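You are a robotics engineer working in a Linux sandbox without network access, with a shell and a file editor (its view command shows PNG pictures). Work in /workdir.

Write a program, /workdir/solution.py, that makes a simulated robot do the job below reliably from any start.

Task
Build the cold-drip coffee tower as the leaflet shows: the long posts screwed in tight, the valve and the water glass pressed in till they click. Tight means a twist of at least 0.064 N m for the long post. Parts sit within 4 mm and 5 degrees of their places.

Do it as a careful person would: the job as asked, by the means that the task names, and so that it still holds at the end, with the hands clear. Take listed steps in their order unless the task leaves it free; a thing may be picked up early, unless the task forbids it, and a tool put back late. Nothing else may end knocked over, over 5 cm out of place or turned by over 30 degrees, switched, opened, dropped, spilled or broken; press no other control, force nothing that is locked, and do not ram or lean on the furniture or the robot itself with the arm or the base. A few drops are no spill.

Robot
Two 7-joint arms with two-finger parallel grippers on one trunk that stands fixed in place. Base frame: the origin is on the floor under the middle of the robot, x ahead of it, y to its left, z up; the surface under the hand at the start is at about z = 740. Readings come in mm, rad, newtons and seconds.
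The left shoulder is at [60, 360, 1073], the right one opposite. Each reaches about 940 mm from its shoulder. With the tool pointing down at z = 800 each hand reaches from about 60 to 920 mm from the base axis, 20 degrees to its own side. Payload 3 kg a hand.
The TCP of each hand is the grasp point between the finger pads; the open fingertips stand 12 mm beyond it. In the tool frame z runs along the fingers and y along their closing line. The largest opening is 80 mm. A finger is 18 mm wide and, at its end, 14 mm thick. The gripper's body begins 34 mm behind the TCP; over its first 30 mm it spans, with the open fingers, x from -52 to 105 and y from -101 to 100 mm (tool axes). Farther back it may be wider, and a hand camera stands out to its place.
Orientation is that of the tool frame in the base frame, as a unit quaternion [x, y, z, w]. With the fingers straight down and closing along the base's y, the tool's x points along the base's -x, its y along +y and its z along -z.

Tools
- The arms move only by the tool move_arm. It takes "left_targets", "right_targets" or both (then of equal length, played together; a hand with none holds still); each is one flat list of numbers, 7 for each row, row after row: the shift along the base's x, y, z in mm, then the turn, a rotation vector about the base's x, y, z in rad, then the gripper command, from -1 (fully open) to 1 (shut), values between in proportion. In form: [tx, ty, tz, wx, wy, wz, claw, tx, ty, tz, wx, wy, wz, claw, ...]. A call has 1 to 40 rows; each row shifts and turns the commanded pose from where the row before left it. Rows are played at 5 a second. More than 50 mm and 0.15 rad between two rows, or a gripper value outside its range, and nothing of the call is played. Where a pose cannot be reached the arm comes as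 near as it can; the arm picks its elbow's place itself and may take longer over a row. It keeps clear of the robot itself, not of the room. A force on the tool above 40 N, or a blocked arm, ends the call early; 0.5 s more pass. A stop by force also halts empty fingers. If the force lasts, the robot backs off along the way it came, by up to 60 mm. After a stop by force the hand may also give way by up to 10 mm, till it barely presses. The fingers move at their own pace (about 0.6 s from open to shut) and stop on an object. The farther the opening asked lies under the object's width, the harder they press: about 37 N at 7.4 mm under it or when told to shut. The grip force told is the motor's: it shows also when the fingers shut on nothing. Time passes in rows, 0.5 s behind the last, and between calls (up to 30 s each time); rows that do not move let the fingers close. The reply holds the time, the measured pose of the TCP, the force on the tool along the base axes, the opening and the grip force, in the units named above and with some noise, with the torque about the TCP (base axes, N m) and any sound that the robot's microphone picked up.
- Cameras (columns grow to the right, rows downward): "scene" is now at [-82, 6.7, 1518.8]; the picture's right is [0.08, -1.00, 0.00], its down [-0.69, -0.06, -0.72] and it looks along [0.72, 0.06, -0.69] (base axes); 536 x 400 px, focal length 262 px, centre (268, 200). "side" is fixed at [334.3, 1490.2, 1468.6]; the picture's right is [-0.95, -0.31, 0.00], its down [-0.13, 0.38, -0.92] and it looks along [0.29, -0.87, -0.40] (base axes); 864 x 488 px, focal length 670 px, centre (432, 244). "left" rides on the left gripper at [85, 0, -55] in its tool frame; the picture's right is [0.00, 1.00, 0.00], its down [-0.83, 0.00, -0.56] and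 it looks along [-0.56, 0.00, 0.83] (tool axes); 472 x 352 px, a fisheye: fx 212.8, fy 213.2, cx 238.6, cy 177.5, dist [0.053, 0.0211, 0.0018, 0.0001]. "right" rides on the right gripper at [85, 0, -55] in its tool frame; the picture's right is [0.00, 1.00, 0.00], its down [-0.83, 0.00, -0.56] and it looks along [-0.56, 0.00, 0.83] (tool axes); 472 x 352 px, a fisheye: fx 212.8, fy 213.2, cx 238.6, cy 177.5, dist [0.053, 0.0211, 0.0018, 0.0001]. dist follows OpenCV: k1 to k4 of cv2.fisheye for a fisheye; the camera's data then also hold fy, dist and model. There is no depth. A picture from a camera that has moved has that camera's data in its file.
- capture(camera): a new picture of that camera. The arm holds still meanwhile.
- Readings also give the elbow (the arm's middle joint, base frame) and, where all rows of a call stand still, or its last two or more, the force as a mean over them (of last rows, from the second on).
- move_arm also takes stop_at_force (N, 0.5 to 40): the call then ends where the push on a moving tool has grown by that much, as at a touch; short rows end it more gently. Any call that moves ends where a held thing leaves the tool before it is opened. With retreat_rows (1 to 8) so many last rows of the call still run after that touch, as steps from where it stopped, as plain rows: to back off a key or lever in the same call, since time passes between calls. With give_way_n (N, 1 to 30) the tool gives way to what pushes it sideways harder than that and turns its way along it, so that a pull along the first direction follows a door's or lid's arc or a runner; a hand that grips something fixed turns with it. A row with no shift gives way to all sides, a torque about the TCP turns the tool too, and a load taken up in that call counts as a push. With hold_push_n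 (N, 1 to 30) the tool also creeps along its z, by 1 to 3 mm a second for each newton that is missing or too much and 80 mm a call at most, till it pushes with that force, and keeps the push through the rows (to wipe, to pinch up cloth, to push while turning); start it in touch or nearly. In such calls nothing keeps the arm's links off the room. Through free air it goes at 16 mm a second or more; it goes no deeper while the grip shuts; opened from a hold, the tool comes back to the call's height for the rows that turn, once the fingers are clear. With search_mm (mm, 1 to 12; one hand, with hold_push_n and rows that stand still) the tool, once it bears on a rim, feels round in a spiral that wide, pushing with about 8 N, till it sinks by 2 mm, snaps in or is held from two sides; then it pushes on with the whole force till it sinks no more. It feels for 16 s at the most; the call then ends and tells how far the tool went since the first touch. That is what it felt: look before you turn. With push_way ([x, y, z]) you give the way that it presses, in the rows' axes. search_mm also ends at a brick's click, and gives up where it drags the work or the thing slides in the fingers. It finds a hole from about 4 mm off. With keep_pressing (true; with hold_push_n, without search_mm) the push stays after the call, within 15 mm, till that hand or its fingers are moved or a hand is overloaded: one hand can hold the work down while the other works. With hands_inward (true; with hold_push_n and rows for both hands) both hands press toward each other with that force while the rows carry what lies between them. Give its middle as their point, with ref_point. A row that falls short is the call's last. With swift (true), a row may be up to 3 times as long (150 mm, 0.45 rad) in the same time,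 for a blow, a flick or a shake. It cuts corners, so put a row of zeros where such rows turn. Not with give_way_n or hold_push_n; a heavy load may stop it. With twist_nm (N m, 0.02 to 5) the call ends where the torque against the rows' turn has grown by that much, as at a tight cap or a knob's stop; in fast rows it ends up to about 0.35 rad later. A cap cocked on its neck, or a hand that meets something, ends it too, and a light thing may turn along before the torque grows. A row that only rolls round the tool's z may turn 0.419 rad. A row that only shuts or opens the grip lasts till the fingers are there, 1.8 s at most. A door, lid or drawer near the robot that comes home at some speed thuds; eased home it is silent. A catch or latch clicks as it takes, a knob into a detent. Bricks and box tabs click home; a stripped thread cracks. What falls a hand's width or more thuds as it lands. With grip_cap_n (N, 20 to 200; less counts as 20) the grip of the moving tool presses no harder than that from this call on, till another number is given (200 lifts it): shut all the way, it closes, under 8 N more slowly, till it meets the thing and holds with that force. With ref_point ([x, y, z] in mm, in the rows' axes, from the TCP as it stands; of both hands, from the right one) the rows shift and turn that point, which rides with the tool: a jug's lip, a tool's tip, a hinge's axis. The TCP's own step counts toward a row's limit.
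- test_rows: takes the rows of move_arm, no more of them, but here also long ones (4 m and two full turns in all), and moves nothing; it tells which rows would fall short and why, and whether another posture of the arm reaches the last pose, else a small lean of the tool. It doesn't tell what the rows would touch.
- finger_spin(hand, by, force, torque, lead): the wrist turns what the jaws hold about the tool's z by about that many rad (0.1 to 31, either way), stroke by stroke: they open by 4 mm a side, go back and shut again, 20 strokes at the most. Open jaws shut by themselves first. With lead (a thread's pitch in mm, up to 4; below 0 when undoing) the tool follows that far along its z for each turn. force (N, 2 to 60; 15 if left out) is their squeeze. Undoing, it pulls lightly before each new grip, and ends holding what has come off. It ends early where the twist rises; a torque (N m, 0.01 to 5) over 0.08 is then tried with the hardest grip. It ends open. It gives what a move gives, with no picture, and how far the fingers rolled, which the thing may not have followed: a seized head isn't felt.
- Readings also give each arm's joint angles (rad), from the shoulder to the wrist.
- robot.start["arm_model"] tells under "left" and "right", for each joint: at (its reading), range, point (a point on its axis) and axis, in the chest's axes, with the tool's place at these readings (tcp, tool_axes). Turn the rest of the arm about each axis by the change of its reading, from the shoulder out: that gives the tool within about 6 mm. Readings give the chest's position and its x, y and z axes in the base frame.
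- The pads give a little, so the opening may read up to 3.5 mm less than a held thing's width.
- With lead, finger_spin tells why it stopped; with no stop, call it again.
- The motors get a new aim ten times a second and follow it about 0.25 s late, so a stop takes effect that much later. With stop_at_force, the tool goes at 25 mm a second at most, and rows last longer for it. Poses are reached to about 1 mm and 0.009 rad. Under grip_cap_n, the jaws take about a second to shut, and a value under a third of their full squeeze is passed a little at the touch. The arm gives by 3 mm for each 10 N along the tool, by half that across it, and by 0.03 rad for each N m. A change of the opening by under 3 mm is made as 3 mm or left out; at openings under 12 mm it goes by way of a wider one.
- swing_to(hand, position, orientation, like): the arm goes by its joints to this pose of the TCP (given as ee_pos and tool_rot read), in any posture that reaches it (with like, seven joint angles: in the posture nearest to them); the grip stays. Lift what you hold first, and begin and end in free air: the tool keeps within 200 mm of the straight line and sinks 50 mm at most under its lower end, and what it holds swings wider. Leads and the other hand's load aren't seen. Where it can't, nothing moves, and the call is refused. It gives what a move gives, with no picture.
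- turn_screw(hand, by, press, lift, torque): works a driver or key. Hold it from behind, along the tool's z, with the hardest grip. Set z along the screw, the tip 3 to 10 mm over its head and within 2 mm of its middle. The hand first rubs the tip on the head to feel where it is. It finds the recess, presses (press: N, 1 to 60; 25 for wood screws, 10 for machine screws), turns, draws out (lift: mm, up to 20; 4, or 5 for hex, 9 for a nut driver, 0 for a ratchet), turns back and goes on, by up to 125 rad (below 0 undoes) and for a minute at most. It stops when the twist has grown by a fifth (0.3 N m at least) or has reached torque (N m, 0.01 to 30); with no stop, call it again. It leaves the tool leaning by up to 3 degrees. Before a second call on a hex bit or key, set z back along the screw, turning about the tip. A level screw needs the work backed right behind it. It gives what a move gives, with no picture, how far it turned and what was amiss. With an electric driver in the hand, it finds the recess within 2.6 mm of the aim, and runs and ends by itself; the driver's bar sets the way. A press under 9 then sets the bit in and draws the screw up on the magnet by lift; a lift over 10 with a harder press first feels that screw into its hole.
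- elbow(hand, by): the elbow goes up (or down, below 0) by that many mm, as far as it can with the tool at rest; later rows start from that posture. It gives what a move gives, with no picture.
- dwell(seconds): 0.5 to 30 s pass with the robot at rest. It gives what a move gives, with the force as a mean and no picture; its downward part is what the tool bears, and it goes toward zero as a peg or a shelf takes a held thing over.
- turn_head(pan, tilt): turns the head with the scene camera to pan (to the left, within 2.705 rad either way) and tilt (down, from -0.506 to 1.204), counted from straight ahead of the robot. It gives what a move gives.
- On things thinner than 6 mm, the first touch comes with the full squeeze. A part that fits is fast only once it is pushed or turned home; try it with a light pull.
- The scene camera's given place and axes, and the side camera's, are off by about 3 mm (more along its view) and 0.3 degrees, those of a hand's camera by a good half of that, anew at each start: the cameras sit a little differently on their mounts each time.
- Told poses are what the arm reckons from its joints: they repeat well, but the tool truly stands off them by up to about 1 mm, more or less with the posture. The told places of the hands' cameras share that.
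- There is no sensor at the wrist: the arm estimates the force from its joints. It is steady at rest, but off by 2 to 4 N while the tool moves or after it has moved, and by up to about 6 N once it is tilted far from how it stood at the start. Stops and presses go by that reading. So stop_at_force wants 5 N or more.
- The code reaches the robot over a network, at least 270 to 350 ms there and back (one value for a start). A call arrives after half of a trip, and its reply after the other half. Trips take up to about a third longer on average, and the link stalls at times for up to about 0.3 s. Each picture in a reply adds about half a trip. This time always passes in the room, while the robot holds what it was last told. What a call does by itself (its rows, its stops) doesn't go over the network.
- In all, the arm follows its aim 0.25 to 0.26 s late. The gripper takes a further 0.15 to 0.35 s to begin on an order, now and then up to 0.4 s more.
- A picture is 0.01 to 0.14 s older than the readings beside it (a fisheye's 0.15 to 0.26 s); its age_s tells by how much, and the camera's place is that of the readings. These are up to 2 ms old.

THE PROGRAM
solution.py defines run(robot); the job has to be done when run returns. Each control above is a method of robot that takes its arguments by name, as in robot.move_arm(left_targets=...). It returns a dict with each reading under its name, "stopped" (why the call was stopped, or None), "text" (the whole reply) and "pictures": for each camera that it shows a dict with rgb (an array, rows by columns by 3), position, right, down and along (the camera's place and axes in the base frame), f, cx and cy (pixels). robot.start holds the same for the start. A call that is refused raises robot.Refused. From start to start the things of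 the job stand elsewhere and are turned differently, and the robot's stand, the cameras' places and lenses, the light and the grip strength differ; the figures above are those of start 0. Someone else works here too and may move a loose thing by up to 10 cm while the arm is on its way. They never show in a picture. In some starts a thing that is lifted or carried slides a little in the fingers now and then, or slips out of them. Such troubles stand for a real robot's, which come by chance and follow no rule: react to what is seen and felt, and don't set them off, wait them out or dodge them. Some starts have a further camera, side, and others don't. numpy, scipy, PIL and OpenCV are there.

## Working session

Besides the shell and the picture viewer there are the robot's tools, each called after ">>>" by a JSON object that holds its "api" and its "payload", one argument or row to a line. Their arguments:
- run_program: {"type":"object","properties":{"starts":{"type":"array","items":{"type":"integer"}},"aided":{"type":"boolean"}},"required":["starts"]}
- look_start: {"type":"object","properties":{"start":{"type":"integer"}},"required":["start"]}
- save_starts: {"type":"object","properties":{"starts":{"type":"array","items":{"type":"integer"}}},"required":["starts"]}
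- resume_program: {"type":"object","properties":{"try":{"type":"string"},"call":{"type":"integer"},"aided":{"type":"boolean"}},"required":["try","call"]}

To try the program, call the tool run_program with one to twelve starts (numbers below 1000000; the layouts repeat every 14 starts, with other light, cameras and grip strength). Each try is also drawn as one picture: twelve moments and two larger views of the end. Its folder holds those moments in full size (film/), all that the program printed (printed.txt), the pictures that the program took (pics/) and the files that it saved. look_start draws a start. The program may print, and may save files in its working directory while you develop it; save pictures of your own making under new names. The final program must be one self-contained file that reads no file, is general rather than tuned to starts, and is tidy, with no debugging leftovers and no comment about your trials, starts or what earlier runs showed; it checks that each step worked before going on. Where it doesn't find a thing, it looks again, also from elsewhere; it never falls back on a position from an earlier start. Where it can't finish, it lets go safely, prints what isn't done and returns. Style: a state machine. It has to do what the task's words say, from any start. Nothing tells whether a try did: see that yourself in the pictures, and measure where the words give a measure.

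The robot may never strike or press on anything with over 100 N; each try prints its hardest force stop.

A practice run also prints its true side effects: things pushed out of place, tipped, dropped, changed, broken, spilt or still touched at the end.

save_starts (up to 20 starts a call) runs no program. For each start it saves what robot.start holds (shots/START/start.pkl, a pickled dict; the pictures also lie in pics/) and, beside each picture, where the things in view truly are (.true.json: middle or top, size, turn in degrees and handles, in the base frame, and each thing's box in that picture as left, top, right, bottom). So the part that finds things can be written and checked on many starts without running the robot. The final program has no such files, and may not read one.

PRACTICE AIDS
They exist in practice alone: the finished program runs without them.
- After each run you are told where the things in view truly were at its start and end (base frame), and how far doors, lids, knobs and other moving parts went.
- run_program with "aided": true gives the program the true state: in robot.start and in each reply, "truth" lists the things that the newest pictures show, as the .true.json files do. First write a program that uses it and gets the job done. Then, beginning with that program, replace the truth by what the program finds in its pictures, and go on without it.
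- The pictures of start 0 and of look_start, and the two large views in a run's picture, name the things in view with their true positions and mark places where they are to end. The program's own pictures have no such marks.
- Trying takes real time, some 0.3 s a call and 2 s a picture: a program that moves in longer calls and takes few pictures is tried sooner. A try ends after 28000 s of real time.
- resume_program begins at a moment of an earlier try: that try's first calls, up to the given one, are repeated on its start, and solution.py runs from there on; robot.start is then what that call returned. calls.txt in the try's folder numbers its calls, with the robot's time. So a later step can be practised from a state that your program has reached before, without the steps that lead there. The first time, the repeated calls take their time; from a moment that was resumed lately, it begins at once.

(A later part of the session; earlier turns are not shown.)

```bash
cd /workdir; ls -la . src dev; wc src/*.py
```

```text
.:
total 52
drwxr-xr-x  9 agent agent 4096 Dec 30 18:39 .
drwxr-xr-x 22 root  root  4096 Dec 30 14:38 ..
drwxr-xr-x  2 agent agent 4096 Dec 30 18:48 dev
drwxr-xr-x  2 agent agent 4096 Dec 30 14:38 pics
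drwxr-xr-x 31 agent agent 4096 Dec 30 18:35 runs
drwxr-xr-x 28 agent agent 4096 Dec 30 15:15 shots
-rw-r--r--  1 agent agent 9586 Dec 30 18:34 solution.py
drwxr-xr-x  2 agent agent 4096 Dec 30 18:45 src
drwxr-xr-x  3 agent agent 4096 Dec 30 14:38 start0
drwxr-xr-x  2 agent agent 4096 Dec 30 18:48 v

dev:
total 100
drwxr-xr-x 2 agent agent 4096 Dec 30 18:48 .
drwxr-xr-x 9 agent agent 4096 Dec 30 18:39 ..
-rw-r--r-- 1 agent agent 1586 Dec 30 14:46 cam.py
-rw-r--r-- 1 agent agent  563 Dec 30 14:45 e1.py
-rw-r--r-- 1 agent agent 1480 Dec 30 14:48 e2.py
-rw-r--r-- 1 agent agent 1743 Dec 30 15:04 e3.py
-rw-r--r-- 1 agent agent  406 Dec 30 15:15 e4.py
-rw-r--r-- 1 agent agent 1144 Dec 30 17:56 e5.py
-rw-r--r-- 1 agent agent 1725 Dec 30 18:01 e6.py
-rw-r--r-- 1 agent agent 2064 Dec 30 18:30 e7.py
-rw-r--r-- 1 agent agent 1493 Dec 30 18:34 e8.py
-rw-r--r-- 1 agent agent 1587 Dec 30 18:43 gmm.py
-rw-r--r-- 1 agent agent 3741 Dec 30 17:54 kin.py
-rw-r--r-- 1 agent agent  651 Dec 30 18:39 lab.py
-rw-r--r-- 1 agent agent 2663 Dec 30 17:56 lib0.py
-rw-r--r-- 1 agent agent 1689 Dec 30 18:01 lib1.py
-rw-r--r-- 1 agent agent  448 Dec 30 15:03 mont.py
-rwxr-xr-x 1 agent agent  216 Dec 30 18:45 par.sh
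-rw-r--r-- 1 agent agent  839 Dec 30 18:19 prof.py
-rw-r--r-- 1 agent agent 3499 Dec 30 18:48 render.py
-rw-r--r-- 1 agent agent 1718 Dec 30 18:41 t1.py
-rw-r--r-- 1 agent agent 1342 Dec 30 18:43 t2.py
-rw-r--r-- 1 agent agent  687 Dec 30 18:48 t3.py
-rw-r--r-- 1 agent agent 1037 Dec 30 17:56 t_kin.py
-rw-r--r-- 1 agent agent  277 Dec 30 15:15 truth.py

src:
total 56
drwxr-xr-x 2 agent agent  4096 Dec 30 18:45 .
drwxr-xr-x 9 agent agent  4096 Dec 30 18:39 ..
-rw-r--r-- 1 agent agent  2462 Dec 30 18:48 s0_base.py
-rw-r--r-- 1 agent agent 11933 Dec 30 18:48 s1_shapes.py
-rw-r--r-- 1 agent agent  1264 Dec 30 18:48 s2_scene.py
-rw-r--r-- 1 agent agent 20215 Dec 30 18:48 s3_vision.py
-rw-r--r-- 1 agent agent  6365 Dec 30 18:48 s4_world.py
   80   329  2462 src/s0_base.py
  223  1531 11933 src/s1_shapes.py
   23   196  1264 src/s2_scene.py
  374  2645 20215 src/s3_vision.py
  118   779  6365 src/s4_world.py
  818  5480 42239 total
```

```bash
cd /workdir; cat src/s0_base.py src/s1_shapes.py src/s2_scene.py
```

```text
"""Builds the cold-drip coffee tower.

The hand cameras find the parts by fitting models of them to the pictures. A planner picks a grip that
suits both where a part lies and where it goes, and lays the part down in between if there is none.
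A state machine takes the leaflet's steps in turn and checks each before the next. Units: mm, rad, N.
"""
import math
from functools import cached_property
from itertools import combinations, product

import cv2
import numpy as np
from numpy.linalg import inv, norm
from scipy.spatial.transform import Rotation

# ---------------------------------------------------------------------------------------------- geometry

X, Y, Z = np.eye(3)


def unit(v):
    v = np.asarray(v, float)
    return v / np.maximum(norm(v, axis=-1, keepdims=True), 1e-12)


def mul(R, v):
    return (R @ np.asarray(v, float)[..., None])[..., 0]


def turn(axis, angle):
    """Rotation matrices about one unit axis, for an array of angles."""
    k = np.array([[0, -axis[2], axis[1]], [axis[2], 0, -axis[0]], [-axis[1], axis[0], 0]])
    angle = np.asarray(angle, float)[..., None, None]
    return np.eye(3) + np.sin(angle) * k + (1 - np.cos(angle)) * (k @ k)


def spin(rotvec):
    return Rotation.from_rotvec(rotvec).as_matrix()


def rotvec(R):
    return Rotation.from_matrix(R).as_rotvec()


def frame(p=(0, 0, 0), R=np.eye(3)):
    """4 x 4 poses from places and rotation matrices."""
    p, R = np.asarray(p, float), np.asarray(R, float)
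    T = np.zeros(np.broadcast_shapes(p.shape[:-1], R.shape[:-2]) + (4, 4))
    T[..., :3, :3], T[..., :3, 3], T[..., 3, 3] = R, p, 1
    return T


def place(T, points):
    """Points (n, 3) given in the frames T (..., 4, 4), as (..., n, 3)."""
    return np.asarray(points) @ T[..., :3, :3].swapaxes(-1, -2) + T[..., None, :3, 3]


def axes(z, towards=X):
    """Rotation matrices with this z axis and the x axis as near to `towards` as it can be."""
    z = unit(z)
    y = unit(np.cross(z, np.asarray(towards, float) + [0, 1e-5, 2e-5]))
    return np.stack([np.cross(y, z), y, np.broadcast_to(z, y.shape)], -1)


def grid(*ranges):
    return np.stack(np.meshgrid(*ranges, indexing='ij'), -1).reshape(-1, len(ranges))


def span(low, high, step):
    return np.linspace(low, high, max(1, math.ceil(abs(high - low) / step - 1e-9)) + 1)


def angle_between(u, v):
    return np.arccos(np.clip((unit(u) * unit(v)).sum(-1), -1, 1))


def heading(v):
    return np.arctan2(v[..., 1], v[..., 0])


# ------------------------------------------------------------------------------------------------ shapes

WOOD, BIRCH, WALNUT, BRASS, GLASS, STEEL, WHITE, BLACK, FLOOR, CLOTH = range(10)
FAMILY = np.array([WOOD, BIRCH, WALNUT, BRASS, GLASS, GLASS, GLASS, BLACK, FLOOR, CLOTH])


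class Round:
    """A solid of revolution about z. Its profile runs outward, up and inward through corners
    (radius, height, material of the face that follows)."""
    CELL, MARGIN = 0.5, 30

    def __init__(self, *profile):
        self.a = np.array(profile, float)[:, :2]
        self.b = np.roll(self.a, -1, 0)
        self.material = np.array([corner[2] for corner in profile])
        self.normal = unit((self.b - self.a)[:, ::-1] * [1, -1])
        self.faces = np.flatnonzero(self.a[:, 0] + self.b[:, 0] > 0)
        self.low, self.high = np.array([0, self.a[:, 1].min() - self.MARGIN]), self.a.max(0) + self.MARGIN

    @cached_property
    def table(self):
        """Signed distance and nearest material over a grid of radius and height."""
        ranges = [np.arange(low, high + self.CELL, self.CELL) for low, high in zip(self.low, self.high)]
        q = grid(*ranges)[:, None] + 1e-4
        a, d = self.a[self.faces], (self.b - self.a)[self.faces]
        t = np.clip(((q - a) * d).sum(-1) / (d * d).sum(-1), 0, 1)
        gap = norm(q - a - t[..., None] * d, axis=-1)
        t = (q[..., 1] - a[:, 1]) / (d[:, 1] + 1e-9)
        inside = ((t > 0) & (t < 1) & (a[:, 0] + t * d[:, 0] > q[..., 0])).sum(1) % 2
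        size = [len(r) for r in ranges]
        return (gap.min(1) * (1 - 2 * inside)).reshape(size), self.material[self.faces][gap.argmin(1)].reshape(size)

    def probe(self, P):
        """Signed distance and nearest material at the points P."""
        r, z = np.hypot(P[..., 0], P[..., 1]), P[..., 2]
        near_r, near_z = np.minimum(r, self.high[0]), np.clip(z, self.low[1], self.high[1])
        cell = (near_r / self.CELL + 0.5).astype(int), ((near_z - self.low[1]) / self.CELL + 0.5).astype(int)
        return self.table[0][cell] + np.hypot(r - near_r, z - near_z), self.table[1][cell]

    def surface(self, step):
        rings = []
        for a, b in zip(self.a[self.faces], self.b[self.faces]):
            for t in span(0, 1, step / norm(b - a))[:-1]:
                r, z = a + t * (b - a)
                angle = span(0, 2 * np.pi, min(step / max(r, 0.1), 1))[:-1]
                rings.append(np.c_[r * np.cos(angle), r * np.sin(angle), np.full(len(angle), z)])
        return np.concatenate(rings)

    def edges(self, eye, step):
        """Outlines and borders of materials seen from eye, as rows of point, tangent, outward way, material."""
        rows, aside, bearing = [], math.hypot(eye[0], eye[1]), math.atan2(eye[1], eye[0])

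        def radial(angle, r, z):
            return np.stack(np.broadcast_arrays(r * np.cos(angle), r * np.sin(angle), z), -1)

        for i in self.faces:
            (r, z), (nr, nz), along = self.a[i], self.normal[i], self.b[i] - self.a[i]
            if r > 0:
                angle = bearing + span(0, 2 * np.pi, min(step / r, 0.5))[:-1]
                P, before, after = radial(angle, r, z), radial(angle, *self.normal[i - 1]), radial(angle, nr, nz)
                sees_before, sees_after = (((eye - P) * n).sum(1) > 0 for n in (before, after))
                convex = self.normal[i - 1] @ along < -1e-6
                outline = (sees_before != sees_after) & convex
                border = sees_before & sees_after & (self.material[i - 1] != self.material[i])
                way = np.where(outline[:, None], before + after, radial(angle, *along))
                material = np.where(sees_before, self.material[i - 1], self.material[i])
                rows.append(np.c_[P, radial(angle + np.pi / 2, 1, 0), way, material][outline | border])
            cos = (nr * r - nz * (eye[2] - z)) / (nr * aside) if nr > 0.01 and aside > 0 else 2
            if abs(cos) < 1:
                count = max(1, round(norm(along) / step))
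                t = (np.arange(count) + 0.5) / count
                for angle in bearing + math.acos(cos) * np.array([-1, 1]):
                    same = np.r_[radial(angle, *along), radial(angle, nr, nz), self.material[i]]
                    rows.append(np.c_[radial(angle, r + t * along[0], z + t * along[1]), np.tile(same, (count, 1))])
        return np.concatenate(rows)


class Block:
    """A box between two corners. Only the rim of its top face is looked for."""

    def __init__(self, low, high, material=BLACK):
        self.low, self.high, self.material = np.array(low, float), np.array(high, float), material

    def probe(self, P):
        q = np.abs(P - (self.low + self.high) / 2) - (self.high - self.low) / 2
        return norm(np.maximum(q, 0), axis=-1) + np.minimum(q.max(-1), 0), np.full(q.shape[:-1], self.material)

    def surface(self, step):
        ranges = [span(low, high, step) for low, high in zip(self.low, self.high)]
        return np.concatenate([grid(*[r[[0, -1]] if i == k else r for i, r in enumerate(ranges)]) for k in range(3)])

    def edges(self, eye, step):
        (x0, y0, _), (x1, y1, z) = self.low, self.high
        corners, rows = np.array([[x0, y0, z], [x1, y0, z], [x1, y1, z], [x0, y1, z]]), []
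        for a, b in zip(corners, np.roll(corners, -1, 0)):
            t = span(0, 1, 2 * step / norm(b - a))[1:-1, None]
            same = np.r_[b - a, np.cross(unit(b - a), Z), self.material]
            rows.append(np.c_[a + t * (b - a), np.tile(same, (len(t), 1))])
        return np.concatenate(rows)


class Model:
    """A rigid body: a main solid and further ones at offsets. Its origin is the middle of its foot."""

    def __init__(self, main, *others):
        self.pieces = [(main, np.zeros(3))] + [(solid, np.array(at, float)) for solid, at in others]
        self.rounds = [piece for piece in self.pieces if isinstance(piece[0], Round)]
        self.skins, self.templates = {}, {}
        points = self.surface(12)
        self.middle = (points.min(0) + points.max(0)) / 2 * (Z if isinstance(main, Round) else 1)
        self.radius = norm(points - self.middle, axis=1).max()

    def distance(self, P, pieces=None):
        return np.min([solid.probe(P - at)[0] for solid, at in pieces or self.pieces], 0)

    def material(self, P):
        gaps, materials = zip(*(solid.probe(P - at) for solid, at in self.pieces))
        return np.choose(np.argmin(gaps, 0), materials)

    def surface(self, step):
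        if step not in self.skins:
            self.skins[step] = np.concatenate([solid.surface(step) + at for solid, at in self.pieces])
        return self.skins[step]

    def edges(self, eye, step):
        """Points, tangents, outward ways and inner materials of the edges that the body doesn't hide itself."""
        rows = np.concatenate([solid.edges(eye - at, step) + np.r_[at, [0] * 7] for solid, at in self.pieces])
        P, tangent = rows[:, :3], unit(rows[:, 3:6])
        back = unit(eye - P)
        out = unit(np.cross(tangent, back))
        out *= np.sign((out * rows[:, 6:9]).sum(1))[:, None]
        ray = (P + 0.8 * out)[:, None] + np.geomspace(2.5, min(2 * self.radius, 150), 24)[:, None] * back[:, None]
        seen = self.distance(ray).min(1) > -0.3
        return P[seen], tangent[seen], out[seen], rows[seen, 9].astype(int)

    def template(self, degrees):
        """How the main solid looks from this far off its axis, on the side of x: points about the middle
        and their materials, first within the outline and then as many just outside it."""
        if degrees not in self.templates:
            solid, cell, count = self.pieces[0][0], max(self.radius / 28, 1), 90
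            view = turn(Y, math.radians(degrees))
            ticks, depths = np.arange(-36, 37) * cell, span(self.radius, -self.radius, 1)
            P = (grid(ticks, ticks, depths) @ view.T).reshape(len(ticks) ** 2, -1, 3)
            gap, material = solid.probe(P + self.middle)
            hit, nearest = gap.min(1) < 0.2, gap.min(1)
            first = np.arange(len(P)), np.where(hit, (gap < 0.2).argmax(1), gap.argmin(1))
            rng = np.random.default_rng(0)
            inner = rng.choice(np.flatnonzero(hit), count)
            outer = rng.choice(np.flatnonzero((nearest > cell) & (nearest < 3 * cell + 3)), count)
            chosen = np.r_[inner, outer]
            self.templates[degrees] = P[first][chosen], material[first][chosen]
        return self.templates[degrees]


def ring(outer, inner, height, material):
    return Round((inner, 0, material), (outer, 0, material), (outer, height, material), (inner, height, BLACK))


def holder(outer, inner, height):
    return Round((0, -1, WOOD), (outer, -1, WOOD), (outer, height, WOOD), (inner, height, BLACK), (inner, 0.5, BLACK),
                 (0, 0.5, BLACK))


def spot(radius):
    """The dark mouth of a hole."""
    return Round((0, -0.2, BLACK), (radius, -0.2, BLACK), (radius, 0, BLACK), (0, 0, BLACK))


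def circle_of_three(z, start=0.0):
    return [np.array([62 * math.cos(a), 62 * math.sin(a), z]) for a in start + np.arange(3) * 2 * np.pi / 3]


def post(stud_radius, stud, length):
    return Model(Round((0, 0, STEEL), (stud_radius, 0, STEEL), (stud_radius, stud, BRASS), (7.4, stud, BRASS),
                       (7.4, length - 14, BRASS), (3.3, length - 14, STEEL), (3.3, length - 3, STEEL),
                       (2, length, STEEL), (0, length, STEEL)))


BASE = Model(Round((0, 0, WALNUT), (80, 0, WALNUT), (80, 18, WALNUT), (30, 18, BLACK), (30, 11, WOOD), (0, 11, WOOD)),
             *[(spot(5.3), at) for at in circle_of_three(18)])
CUP_SHELF = Model(ring(76, 26, 12, WALNUT), *[(spot(4), at) for at in circle_of_three(12)],
                  *[(ring(10, 5, 10, BRASS), at) for at in circle_of_three(12, np.pi / 3)])
TOP_SHELF = Model(Round((9, 0, WALNUT), (76, 0, WALNUT), (76, 12, WALNUT), (19, 12, BRASS), (19, 24, BRASS),
                        (9, 24, BLACK)), *[(spot(4), at) for at in circle_of_three(12)])
LONG_POST, SHORT_POST = post(5, 11, 136), post(4, 10, 88)
FLASK = Model(Round((0, 0, GLASS), (27, 0, GLASS), (29, 2, GLASS), (29, 28, WHITE), (29, 37, GLASS), (29, 44, GLASS),
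                    (19.5, 59, GLASS), (19.5, 72, GLASS), (17, 72, GLASS), (17, 59, GLASS), (26.5, 44, GLASS),
                    (26.5, 3, GLASS), (0, 3, GLASS)))
CUP = Model(Round((0, 0, GLASS), (4, 0, GLASS), (4.3, 9, GLASS), (25, 21, GLASS), (25, 46, GLASS), (29.5, 46, GLASS),
                  (29.5, 50, GLASS), (25, 50, GLASS), (25, 66, GLASS), (22.5, 66, GLASS), (22.5, 48, BLACK),
                  (0, 48, BLACK)))
SCREEN = Model(Round((0, 0, STEEL), (20.5, 0, STEEL), (20.5, 2, STEEL), (3, 2, STEEL), (3, 19, STEEL), (6.5, 19, STEEL),
                     (6.5, 34, STEEL), (0, 34, STEEL)))
VALVE = Model(Round((0, 0, STEEL), (1.7, 0, STEEL), (2.5, 10, STEEL), (8.3, 16, STEEL), (8.3, 40, BLACK),
                    (15, 40, BLACK), (15, 56, BLACK), (6, 56, BLACK), (6, 44, BLACK), (0, 44, BLACK)))
WATER_GLASS = Model(Round((0, 0, BRASS), (4, 0, BRASS), (5.6, 3, BRASS), (5.6, 11, GLASS), (24, 20, GLASS),
                          (29, 33, GLASS), (29, 79, GLASS), (26.5, 79, GLASS), (26.5, 33, GLASS), (22, 22, GLASS),
                          (0, 14, GLASS)))
LID = Model(Round((0, 0, WALNUT), (24, 0, WALNUT), (24, 6, WALNUT), (29.5, 6, WALNUT), (29.5, 10, WALNUT),
                  (8, 14, BRASS), (8, 29, BRASS), (0, 29, BRASS)))


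class Thing:
    """A model at a pose; T is None while it hasn't been found."""

    def __init__(self, name, model, T=None):
        self.name, self.model, self.T = name, model, T

    @property
    def middle(self):
        return place(self.T, [self.model.middle])[0]

    @property
    def axis(self):
        return self.T[:3, 2]

    def at(self, T):
        return Thing(self.name, self.model, T)

    def distance(self, P):
        return self.model.distance((P - self.T[:3, 3]) @ self.T[:3, :3])


TABLE_Z = 740.0
TABLE = Model(Block((0, -596, -40), (700, 596, 0), WOOD))
LEAFLET, LEAFLET_LEAN = Model(Block((0, -207, -6), (303, 207, 0), WHITE)), turn(Y, math.radians(-61))
POST_SEATS = {LONG_POST: [(-80, y, 11) for y in (-15, 45, 105)], SHORT_POST: [(x, -90, 11) for x in (-12, 43, 98)]}
POST_BOARD = Model(Block((-140, -135, 0), (140, 135, 10), BIRCH),
                   *[(holder(12, 5.5, 12), (x, y, 10)) for seats in POST_SEATS.values() for x, y, _ in seats])
GLASS_BOARD = Model(Block((-140, -135, 0), (140, 135, 10), BIRCH), (holder(34, 26, 48), (-90, 5, 10)),
                    (holder(15.5, 8.5, 40), (-10, 97, 10)), (holder(12, 6, 13), (85, 90, 10)))
SHELF_SEATS = {CUP_SHELF: (40, 49, 22), TOP_SHELF: (55, -47, 22)}

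# The hand, in the tool's frame.
CAMERA = frame((85, 0, -55), np.c_[Y, (-0.8262, 0, -0.5633), (-0.5633, 0, 0.8262)])
FULL_GAP = 80.0


def hand_blocks(gap):
    blocks = [Block((-21, -102, -112), (21, 102, -34)), Block((-52, -17, -79), (-20, 17, -42))]
    for inner, outer, low, high in ((0, 14, -5, 12), (1, 21, -14, -5), (4, 27, -34, -14)):
        blocks += [Block((-9, gap / 2 + inner, low), (9, gap / 2 + outer, high)),
                   Block((-9, -gap / 2 - outer, low), (9, -gap / 2 - inner, high))]
    return blocks
```

```bash
cd /workdir; cat src/s3_vision.py
```

```text
# ------------------------------------------------------------------------------------------------ vision

# Each material's look as a mix of (share, brightness, warmth, greenness, and the spread of these three),
# all as logarithms against the table top's colour.
COLOURS = {
    WOOD: [(0.68, -0.06, 0.74, 0.110, 0.16, 0.07, 0.018), (0.22, 0.13, 0.56, 0.089, 0.16, 0.09, 0.018),
           (0.09, -0.44, 0.86, 0.118, 0.22, 0.08, 0.018)],
    BIRCH: [(0.53, -0.02, 0.51, 0.111, 0.24, 0.07, 0.018), (0.47, 0.14, 0.40, 0.093, 0.16, 0.07, 0.018)],
    WALNUT: [(0.57, -0.71, 0.72, 0.009, 0.16, 0.11, 0.021), (0.25, -1.04, 0.98, 0.040, 0.22, 0.10, 0.034),
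             (0.18, -0.21, 0.43, 0.016, 0.21, 0.09, 0.020)],
    BRASS: [(0.63, -0.98, 1.80, 0.377, 0.16, 0.10, 0.036), (0.21, -0.82, 1.56, 0.310, 0.17, 0.11, 0.034),
            (0.16, -0.57, 1.13, 0.208, 0.46, 0.22, 0.081)],
    GLASS: [(0.60, -0.16, 0.15, 0.081, 0.17, 0.09, 0.019), (0.40, -0.27, 0.23, 0.100, 0.16, 0.08, 0.026)],
    STEEL: [(0.73, -0.16, 0.19, 0.047, 0.23, 0.09, 0.018), (0.14, -0.62, 0.70, 0.112, 0.22, 0.19, 0.053),
            (0.13, 0.38, -0.00, 0.029, 0.18, 0.07, 0.018)],
    WHITE: [(1.00, 0.20, 0.15, 0.040, 0.25, 0.12, 0.030)],
    BLACK: [(1.00, -1.70, 0.35, 0.000, 0.30, 0.30, 0.060)],
    FLOOR: [(0.96, -0.08, 0.50, 0.040, 0.19, 0.10, 0.018), (0.04, -1.03, 0.07, 0.015, 0.32, 0.14, 0.023)],
    CLOTH: [(1.00, -0.70, 1.00, -0.300, 0.35, 0.30, 0.100)],
}
FAR = 1e4


class Eye:
    """One hand's camera: its lens, its colour balance and the correction of its told place."""

    def __init__(self, picture):
        self.focal, self.centre = np.array([picture['f'], picture['fy']]), np.array([picture['cx'], picture['cy']])
        self.dist, self.size = np.array(picture['dist']), np.array(picture['rgb'].shape[1::-1])
        self.fix, self.table_colour, self.hands = np.eye(4), np.array([0.66, 0.46, 0.27]), {}
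        self.shape = tuple(self.size[::-1] // 2)
        xy = (grid(np.arange(self.shape[0]), np.arange(self.shape[1]))[:, ::-1] * 2 + 0.5 - self.centre) / self.focal
        angles = np.linspace(0, 1.6, 200)
        angle = np.interp(norm(xy, axis=1), self.bend(angles), angles)
        self.rays = np.c_[unit(xy) * np.sin(angle)[:, None], np.cos(angle)]
        self.rim = angle > 1.06

    def bend(self, angle):
        k, a = self.dist, angle * angle
        return angle * (1 + a * (k[0] + a * (k[1] + a * (k[2] + a * k[3]))))

    def project(self, P):
        """Pixels and distances of points given in the camera's frame."""
        aside = np.maximum(np.hypot(P[..., 0], P[..., 1]), 1e-9)
        scale = self.bend(np.arctan2(aside, P[..., 2])) / aside
        return self.centre + self.focal * P[..., :2] * scale[..., None], np.hypot(aside, P[..., 2])

    def hand_depth(self, gap):
        """Distance to the own hand along each ray; nought outside the lens's circle."""
        gap = round(gap)
        if gap not in self.hands:
            T = CAMERA @ self.fix
            rays, depth = self.rays @ T[:3, :3].T + 1e-9, np.where(self.rim, 0, FAR)
            for block in hand_blocks(gap):
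                a, b = (block.low - 2.5 - T[:3, 3]) / rays, (block.high + 2.5 - T[:3, 3]) / rays
                enter, leave = np.minimum(a, b).max(1), np.maximum(a, b).min(1)
                depth = np.where((enter < leave) & (enter > 0), np.minimum(depth, enter), depth)
            self.hands[gap] = depth
        return self.hands[gap]


class View:
    """A picture of a hand's camera."""

    def __init__(self, picture, eye, gap):
        self.eye, self.gap, self.rgb, self.traced = eye, gap, picture['rgb'], {}
        self.told = frame(picture['position'], np.c_[picture['right'], picture['down'], picture['along']])
        self.told[:3, :3] = spin(rotvec(self.told[:3, :3]))
        self.tool = self.told @ inv(CAMERA)

    @property
    def T(self):
        return self.told @ self.eye.fix

    @cached_property
    def tone(self):
        """Brightness, warmth and greenness of each pixel."""
        r, g, b = np.log(self.rgb / (255 * self.eye.table_colour) * [1.3, 1, 0.6] + 0.08).transpose(2, 0, 1)
        return np.stack([(r + g + b) / 3, r - b, g - (r + b) / 2], -1).astype(np.float32)

    @cached_property
    def materials(self):
        """For each material, how far each pixel looks like it rather than like anything else (0 to 1)."""
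        tone = cv2.GaussianBlur(self.tone, (0, 0), 0.7).transpose(2, 0, 1).copy()
        like = np.zeros((len(COLOURS),) + tone.shape[1:], np.float32)
        for material, mix in COLOURS.items():
            for share, *numbers in mix:
                off = sum(((tone[k] - numbers[k]) / numbers[k + 3]) ** 2 for k in range(3))
                like[material] += share / math.prod(numbers[3:]) * (1 + off / 8) ** -5.5
        usual = like.mean(0) + 0.15 * (like[WOOD] + like[BIRCH] + like[FLOOR]) + 0.01
        return like / (like + usual)

    def project(self, P):
        T = self.T
        return self.eye.project((P - T[:3, 3]) @ T[:3, :3])

    def pixel(self, uv, stride=1):
        """Row and column indices for these pixels."""
        col, row = (np.clip(uv[..., k] + 0.5, 0, self.eye.size[k] - 1).astype(int) // stride for k in range(2))
        return row, col

    def trace(self, thing):
        """The rays that meet the thing's round pieces, at what distance and on what material."""
        local, known = inv(thing.T) @ self.T, self.traced.get(thing.name)
        if known is None or np.abs(known[0] - local).max() > 1 or np.abs(known[0] - local)[:, :3].max() > 0.02:
            model, start = thing.model, local[:3, 3]
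            rays, towards = self.eye.rays @ local[:3, :3].T, model.middle - start
            along = rays @ towards
            half = model.radius ** 2 - towards @ towards + along ** 2
            live = np.flatnonzero((half > 0) & (along > -model.radius))
            reached, end = np.maximum(along - np.sqrt(np.abs(half)), 5), along + np.sqrt(np.abs(half))
            met = np.zeros(len(rays), bool)
            for _ in range(40 if model.rounds else 0):
                gap = model.distance(start + rays[live] * reached[live, None], model.rounds)
                reached[live] += np.maximum(gap, 0.6)
                met[live[gap < 0.4]] = True
                live = live[(gap >= 0.4) & (reached[live] < end[live])]
            material = model.material(start + rays[met] * reached[met, None])
            known = self.traced[thing.name] = local, np.flatnonzero(met), reached[met], material
        return known[1:]

    def cover(self, things):
        """Half-size pictures of the distance to the hand or the nearest of these things, and of what it is made."""
        depth = self.eye.hand_depth(self.gap).copy()
        family = np.zeros(len(depth), np.uint8)
        for thing in things:
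            rays, distance, material = self.trace(thing)
            nearer = distance < depth[rays]
            depth[rays[nearer]], family[rays[nearer]] = distance[nearer], FAMILY[material[nearer]]
        depth = depth.reshape(self.eye.shape).astype(np.float32)
        depth[[0, -1]] = depth[:, [0, -1]] = 0
        return cv2.erode(depth, np.ones((3, 3))), cv2.dilate(family.reshape(self.eye.shape), np.ones((3, 3)))

    def sight(self, P, cover, material=None):
        """Pixels of these points, and whether each is in sight and not in front of more of that material."""
        uv, distance = self.project(P)
        cell = self.pixel(uv, 2)
        seen = cover[0][cell] > distance - 4
        if material is not None:
            seen &= (cover[0][cell] == FAR) | (cover[1][cell] != FAMILY[material])
        return uv, seen

    def match(self, P, material, cover):
        """For sets of points (..., n, 3) whose first half should show a material and whose second half should not:
        each half's agreement, and the share of it that tells, as (2, ..., 2)."""
        uv, seen = self.sight(P, cover, material)
        agree = (2 * self.materials[(material,) + self.pixel(uv)] - 1) * seen
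        halves = seen.shape[:-1] + (2, -1)
        return np.array([agree.reshape(halves).mean(-1) * [1, -1], seen.reshape(halves).mean(-1)])

    def measure(self, thing, reach, cover):
        """Seeks the thing's edges within `reach` pixels. Gives for each its point, its outward way, how far out
        it was found (mm), pixels per mm and how clear it was (0 to 1)."""
        T = thing.T
        eye = (inv(T) @ self.T)[:3, 3]
        step = max(3 * norm(eye - thing.model.middle) / self.eye.focal[0], 1.5)
        P, tangent, out, material = thing.model.edges(eye, step)
        P, tangent, out = place(T, P), tangent @ T[:3, :3].T, out @ T[:3, :3].T
        uv, seen = self.sight(P, cover)
        P, tangent, out, material, uv = P[seen], tangent[seen], out[seen], material[seen], uv[seen]
        if not len(P):
            return np.zeros((0, 9))
        along = unit(self.project(P + 0.3 * tangent)[0] - uv)
        across = along[:, ::-1] * [1, -1]
        scale = ((self.project(P + 0.3 * out)[0] - uv) * across).sum(1) / 0.3
        across, scale = across * np.sign(scale)[:, None], np.abs(scale)
        ticks = np.arange(-2 * reach - 6, 2 * reach + 7) / 2
        lines = uv[:, None] + ticks[:, None] * across[:, None]
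        tone = sum(cv2.remap(self.tone, (lines + side * along[:, None]).astype(np.float32), None, cv2.INTER_CUBIC)
                   for side in (-0.7, 0.7)) / 2
        tone = tone * [1, 1, 1.5] * np.exp(0.5 * tone[..., :1])
        slope = norm(tone[:, 6:-4] + tone[:, 7:-3] - tone[:, 4:-6] - tone[:, 3:-7], axis=-1) / 2
        inside = self.materials[(material[:, None],) + self.pixel(lines)]
        drop = (inside[:, :-12] + inside[:, 2:-10] - inside[:, 10:-2] - inside[:, 12:]) / 2
        peak = (slope[:, 1:-1] >= slope[:, :-2]) & (slope[:, 1:-1] > slope[:, 2:])
        clear = peak * slope[:, 1:-1] / (slope[:, 1:-1] + 0.12) * np.clip(0.3 + drop, 0.05, 1)
        best = (clear * np.exp(-(ticks[6:-6] / reach) ** 2)).argmax(1)
        rows = np.arange(len(P))
        a, b, c = (slope[rows, best + k] for k in range(3))
        offset = ticks[6 + best] + np.clip((a - c) / np.minimum(a - 2 * b + c, -1e-6), -1, 1) / 4
        return np.c_[P, out, offset / scale, scale, clear[rows, best]]


def twist(step, about):
    """The rigid motion for a shift (first three) and a turn about a point (last three)."""
    R = spin(step[3:])
    return frame(about + step[:3] - R @ about, R)


def edge_terms(edges, about, reach):
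    """Linear terms of a rigid motion about a point, the misfits and the weights, for measured edges."""
    P, out, offset, scale, clear = edges[:, :3], edges[:, 3:6], *edges[:, 6:].T
    weight = clear * scale ** 2 / (1 + (offset * scale / (0.25 * reach)) ** 2) ** 2
    return np.c_[out, np.cross(P - about, out)], offset, weight


def fit(thing, views, others, spread, reaches=(6, 4, 3, 2, 2)):
    """Moves a thing onto its edges in the views. `spread` is how far it may be off: along and about its own
    axes. Gives the thing at its new pose and the share of its edges that were found there."""
    covers, start, moved = [view.cover(others) for view in views], thing.T, np.zeros(6)
    prior, basis = np.diag(0.6 / np.square(spread)), np.kron(np.eye(2), start[:3, :3])
    for reach in reaches:
        edges = np.concatenate([view.measure(thing, reach, cover) for view, cover in zip(views, covers)])
        for _ in range(3):
            J, offset, weight = edge_terms(edges, thing.middle, reach)
            J = J @ basis
            step = np.linalg.solve(J.T * weight @ J + prior, J.T @ (weight * offset) - prior @ moved)
            moved += step
            edges[:, 6] -= J @ step
            thing = thing.at(twist(basis @ step, thing.middle) @ thing.T)
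    found = np.minimum(edges[:, 8] / 0.35, 1) * np.exp(-(edges[:, 6] * edges[:, 7]) ** 2 / 1.5)
    return thing, found.sum() / (len(found) + 10)


def rate(model, middles, ups, views, covers):
    """How well a round model with these middles and axes matches the views' colours (1 at best)."""
    total = np.zeros((2, len(middles), 2))
    for view, cover in zip(views, covers):
        back = view.T[:3, 3] - middles
        slant = np.round(np.degrees(angle_between(back, ups)) / 10).astype(int) * 10
        kinds, which = np.unique(slant, return_inverse=True)
        P, material = (np.array(rows)[which] for rows in zip(*map(model.template, kinds)))
        nearness = (250 / np.maximum(norm(back, axis=1, keepdims=True), 150)) ** 2
        total += nearness * view.match(place(frame(middles, axes(ups, back)), P), material, cover)
    return total[0] / (total[1] + 0.2) @ [0.6, 0.4]


def best_views(point, views, things, count):
    """The nearest views that have this point in sight, and their covers."""
    around = point + 25 * np.r_[np.eye(3), -np.eye(3)[:2]]
    views = [view for view in views if view.sight(around, view.cover([]))[1].mean() > 0.5]
    views = sorted(views, key=lambda view: norm(view.T[:3, 3] - point))[:count]
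    return views, [view.cover(things) for view in views]


def share_of(material, points, views, things, blur=5):
    """How far the views show this material at these points, where no known thing accounts for it."""
    total, sight = np.zeros(len(points)), np.zeros(len(points))
    for view in views:
        uv, seen = view.sight(points, view.cover(things), material)
        weight = seen * (300 / np.maximum(norm(points - view.T[:3, 3], axis=1), 200)) ** 2
        total += weight * cv2.blur(view.materials[material], (blur, blur))[view.pixel(uv)]
        sight += weight
    return total / (sight + 0.4)


def peaks(points, score, count, apart):
    spots, score = [], score.copy()
    while len(spots) < count and score.max() > 0.2:
        spots.append(points[score.argmax()])
        score[norm((points - spots[-1]) * [1, 1, 0.5], axis=1) < apart] = 0
    return spots


def foot(model, ups):
    """How far a round model reaches below its middle when its axis points these ways."""
    r, z = model.pieces[0][0].a.T
    return (r * np.hypot(ups[:, :1], ups[:, 1:2]) - (z - model.middle[2]) * ups[:, 2:]).max(1)


def guess(model, spot, views, covers, flat=False):
    """Searches round a spot for the poses in which a round model matches the views. Gives a few unlike ones."""
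    rng = np.random.default_rng(0)
    ups = unit(rng.normal(size=(360, 3)))
    ups[:300 if flat else 40] = Z
    ups[-20:] = -Z
    middles = spot + rng.normal(size=ups.shape) * model.radius * [0.25, 0.25, 0.1]
    for noise in (5, 4, 3, 2, 1.2, 0):
        middles[:, 2] = np.maximum(middles[:, 2], TABLE_Z - 1 + foot(model, ups))
        score, kept = rate(model, middles, ups, views, covers), []
        while len(kept) < (8 if noise > 3 else 4) and score.max() > -9:
            kept.append(score.argmax())
            score[ups @ ups[kept[-1]] > 0.85] = -9
        if noise:
            again = np.repeat(kept, 30)
            shake = rng.normal(size=(2, len(again), 3)) * noise * (np.arange(len(again)) % 30 > 0)[:, None]
            middles, ups = middles[again] + shake[0], unit(ups[again] + shake[1] * 1.5 / model.radius)
    return [frame(middles[k] - ups[k] * model.middle[2], axes(ups[k])) for k in kept]


def turn_to_holes(thing, views, covers):
    """Turns a disc about its axis till its holes and sockets lie where the views show them."""
    if len(thing.model.pieces) == 1:
        return thing
    marks = np.array([at + [0, 0, solid.a[:, 1].max()] for solid, at in thing.model.pieces[1:]])
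    poses = thing.T @ frame(R=turn(Z, np.radians(np.arange(0, 120, 2))))
    score = np.zeros(len(poses))
    for view, cover in zip(views, covers):
        uv, seen = view.sight(place(poses, marks), cover)
        look = np.stack([-cv2.blur(view.tone[..., 0], (3, 3)), 2 * cv2.blur(view.materials[BRASS], (9, 9))])
        look = look[((np.arange(len(marks)) >= 3).astype(int),) + view.pixel(uv)]
        if seen.any():
            score += ((look - np.median(look[seen])) * seen).sum(1)
    return thing.at(poses[score.argmax()])


LOOSE = (8, 8, 8, 0.2, 0.2, 0.1)


def quality(thing, found, views, covers):
    """How sure it is that the thing is there: by its colours and by its edges."""
    return (rate(thing.model, thing.middle[None], thing.axis[None], views, covers)[0] + found) / 2


def candidates(thing, spots, views, others, flat=False):
    """The best pose of the thing at each of these spots, with its quality."""
    results = []
    for spot in spots:
        near, covers = best_views(spot, views, others, 6)
        if not near:
            continue
        poses = guess(thing.model, spot, near, covers, flat)
        trials = [thing.at(T) for T in poses]
        scores = rate(thing.model, np.array([t.middle for t in trials]), np.array([t.axis for t in trials]), near, covers)
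        fitted = [fit(turn_to_holes(trial, near, covers), near, others, LOOSE)
                  for trial, score in zip(trials, scores) if score > max(scores.max() - 0.12, 0.15)]
        if fitted:
            results.append(max(((quality(t, found, near, covers), t) for t, found in fitted), key=lambda pair: pair[0]))
    return results


def slide(model, start, scatter, views, others):
    """Shifts and turns a block on the table, about `scatter` from a start, to where its top matches the views."""
    block, rng, covers = model.pieces[0][0], np.random.default_rng(0), [view.cover(others) for view in views]
    rim = block.edges(None, (block.high - block.low).sum() / 80)
    best, spread = start, np.array(scatter, float)
    for _ in range(7):
        band = np.clip(spread[0] / 2, 6, 50)
        points = np.concatenate([rim[:, :3] + rim[:, 6:9] * band * k for k in (-1.5, -0.5, 0.5, 1.5)])
        steps = rng.normal(size=(200, 3)) * spread * (np.arange(200) > 0)[:, None]
        poses = frame(best[:3, 3] + np.c_[steps[:, :2], np.zeros(200)], turn(Z, steps[:, 2]) @ best[:3, :3])
        P = place(poses, points)
        total = sum(view.match(P, np.array(block.material), cover) for view, cover in zip(views, covers))
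        score = (total[0] / (total[1] + 0.5)).mean(-1)
        best, spread = poses[score.argmax()], spread * 0.55
    return best, score.max()


def balance(views):
    """Takes the table top's colour, in the views of one camera, as that camera's measure for all colours."""
    colours = []
    for view in views:
        x, y, _ = view.tool[:3, 3]
        uv, seen = view.sight(grid(span(x - 150, x + 250, 8), span(y - 300, y + 300, 8), [TABLE_Z]), view.cover([]))
        colours.append(view.rgb[view.pixel(uv[seen])] + 1.0)
    colours = np.concatenate(colours)
    colours = colours[colours[:, 1] > np.percentile(colours[:, 1], 35)]
    warmth = colours[:, 0] / colours[:, 2]
    views[0].eye.table_colour = np.median(colours[warmth > np.percentile(warmth, 60)], 0) / 255


def calibrate(views, things, others):
    """Fits the place of one camera on its hand, together with things that lie flat at known heights."""
    eye, things, size = views[0].eye, list(things), 6 + 3 * len(things)
    prior, moved = np.diag(0.6 / np.square([2, 2, 2] + [0.004] * 3 + [8, 8, 0.1] * len(things))), np.zeros(size)
    for reach in (7, 5, 4, 3, 2, 2):
        normal, right = prior.copy(), -prior @ moved
        for view in views:
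            for k, thing in enumerate(things):
                if norm(thing.middle - view.T[:3, 3]) < 450:
                    edges = view.measure(thing, reach, view.cover([t for t in others if t.name != thing.name]))
                    own, offset, weight = edge_terms(edges, thing.middle, reach)
                    J = np.zeros((len(edges), size))
                    J[:, :6] = -edge_terms(edges, view.T[:3, 3], reach)[0] @ np.kron(np.eye(2), view.T[:3, :3])
                    J[:, 6 + 3 * k:9 + 3 * k] = own[:, [0, 1, 5]]
                    normal, right = normal + 0.1 * J.T * weight @ J, right + 0.1 * J.T @ (weight * offset)
        step = np.linalg.solve(normal, right)
        moved += step
        eye.fix = eye.fix @ twist(step[:6], np.zeros(3))
        things = [thing.at(twist(np.array([x, y, 0, 0, 0, yaw]), thing.middle) @ thing.T)
                  for thing, (x, y, yaw) in zip(things, step[6:].reshape(-1, 3))]
    eye.hands.clear()
```

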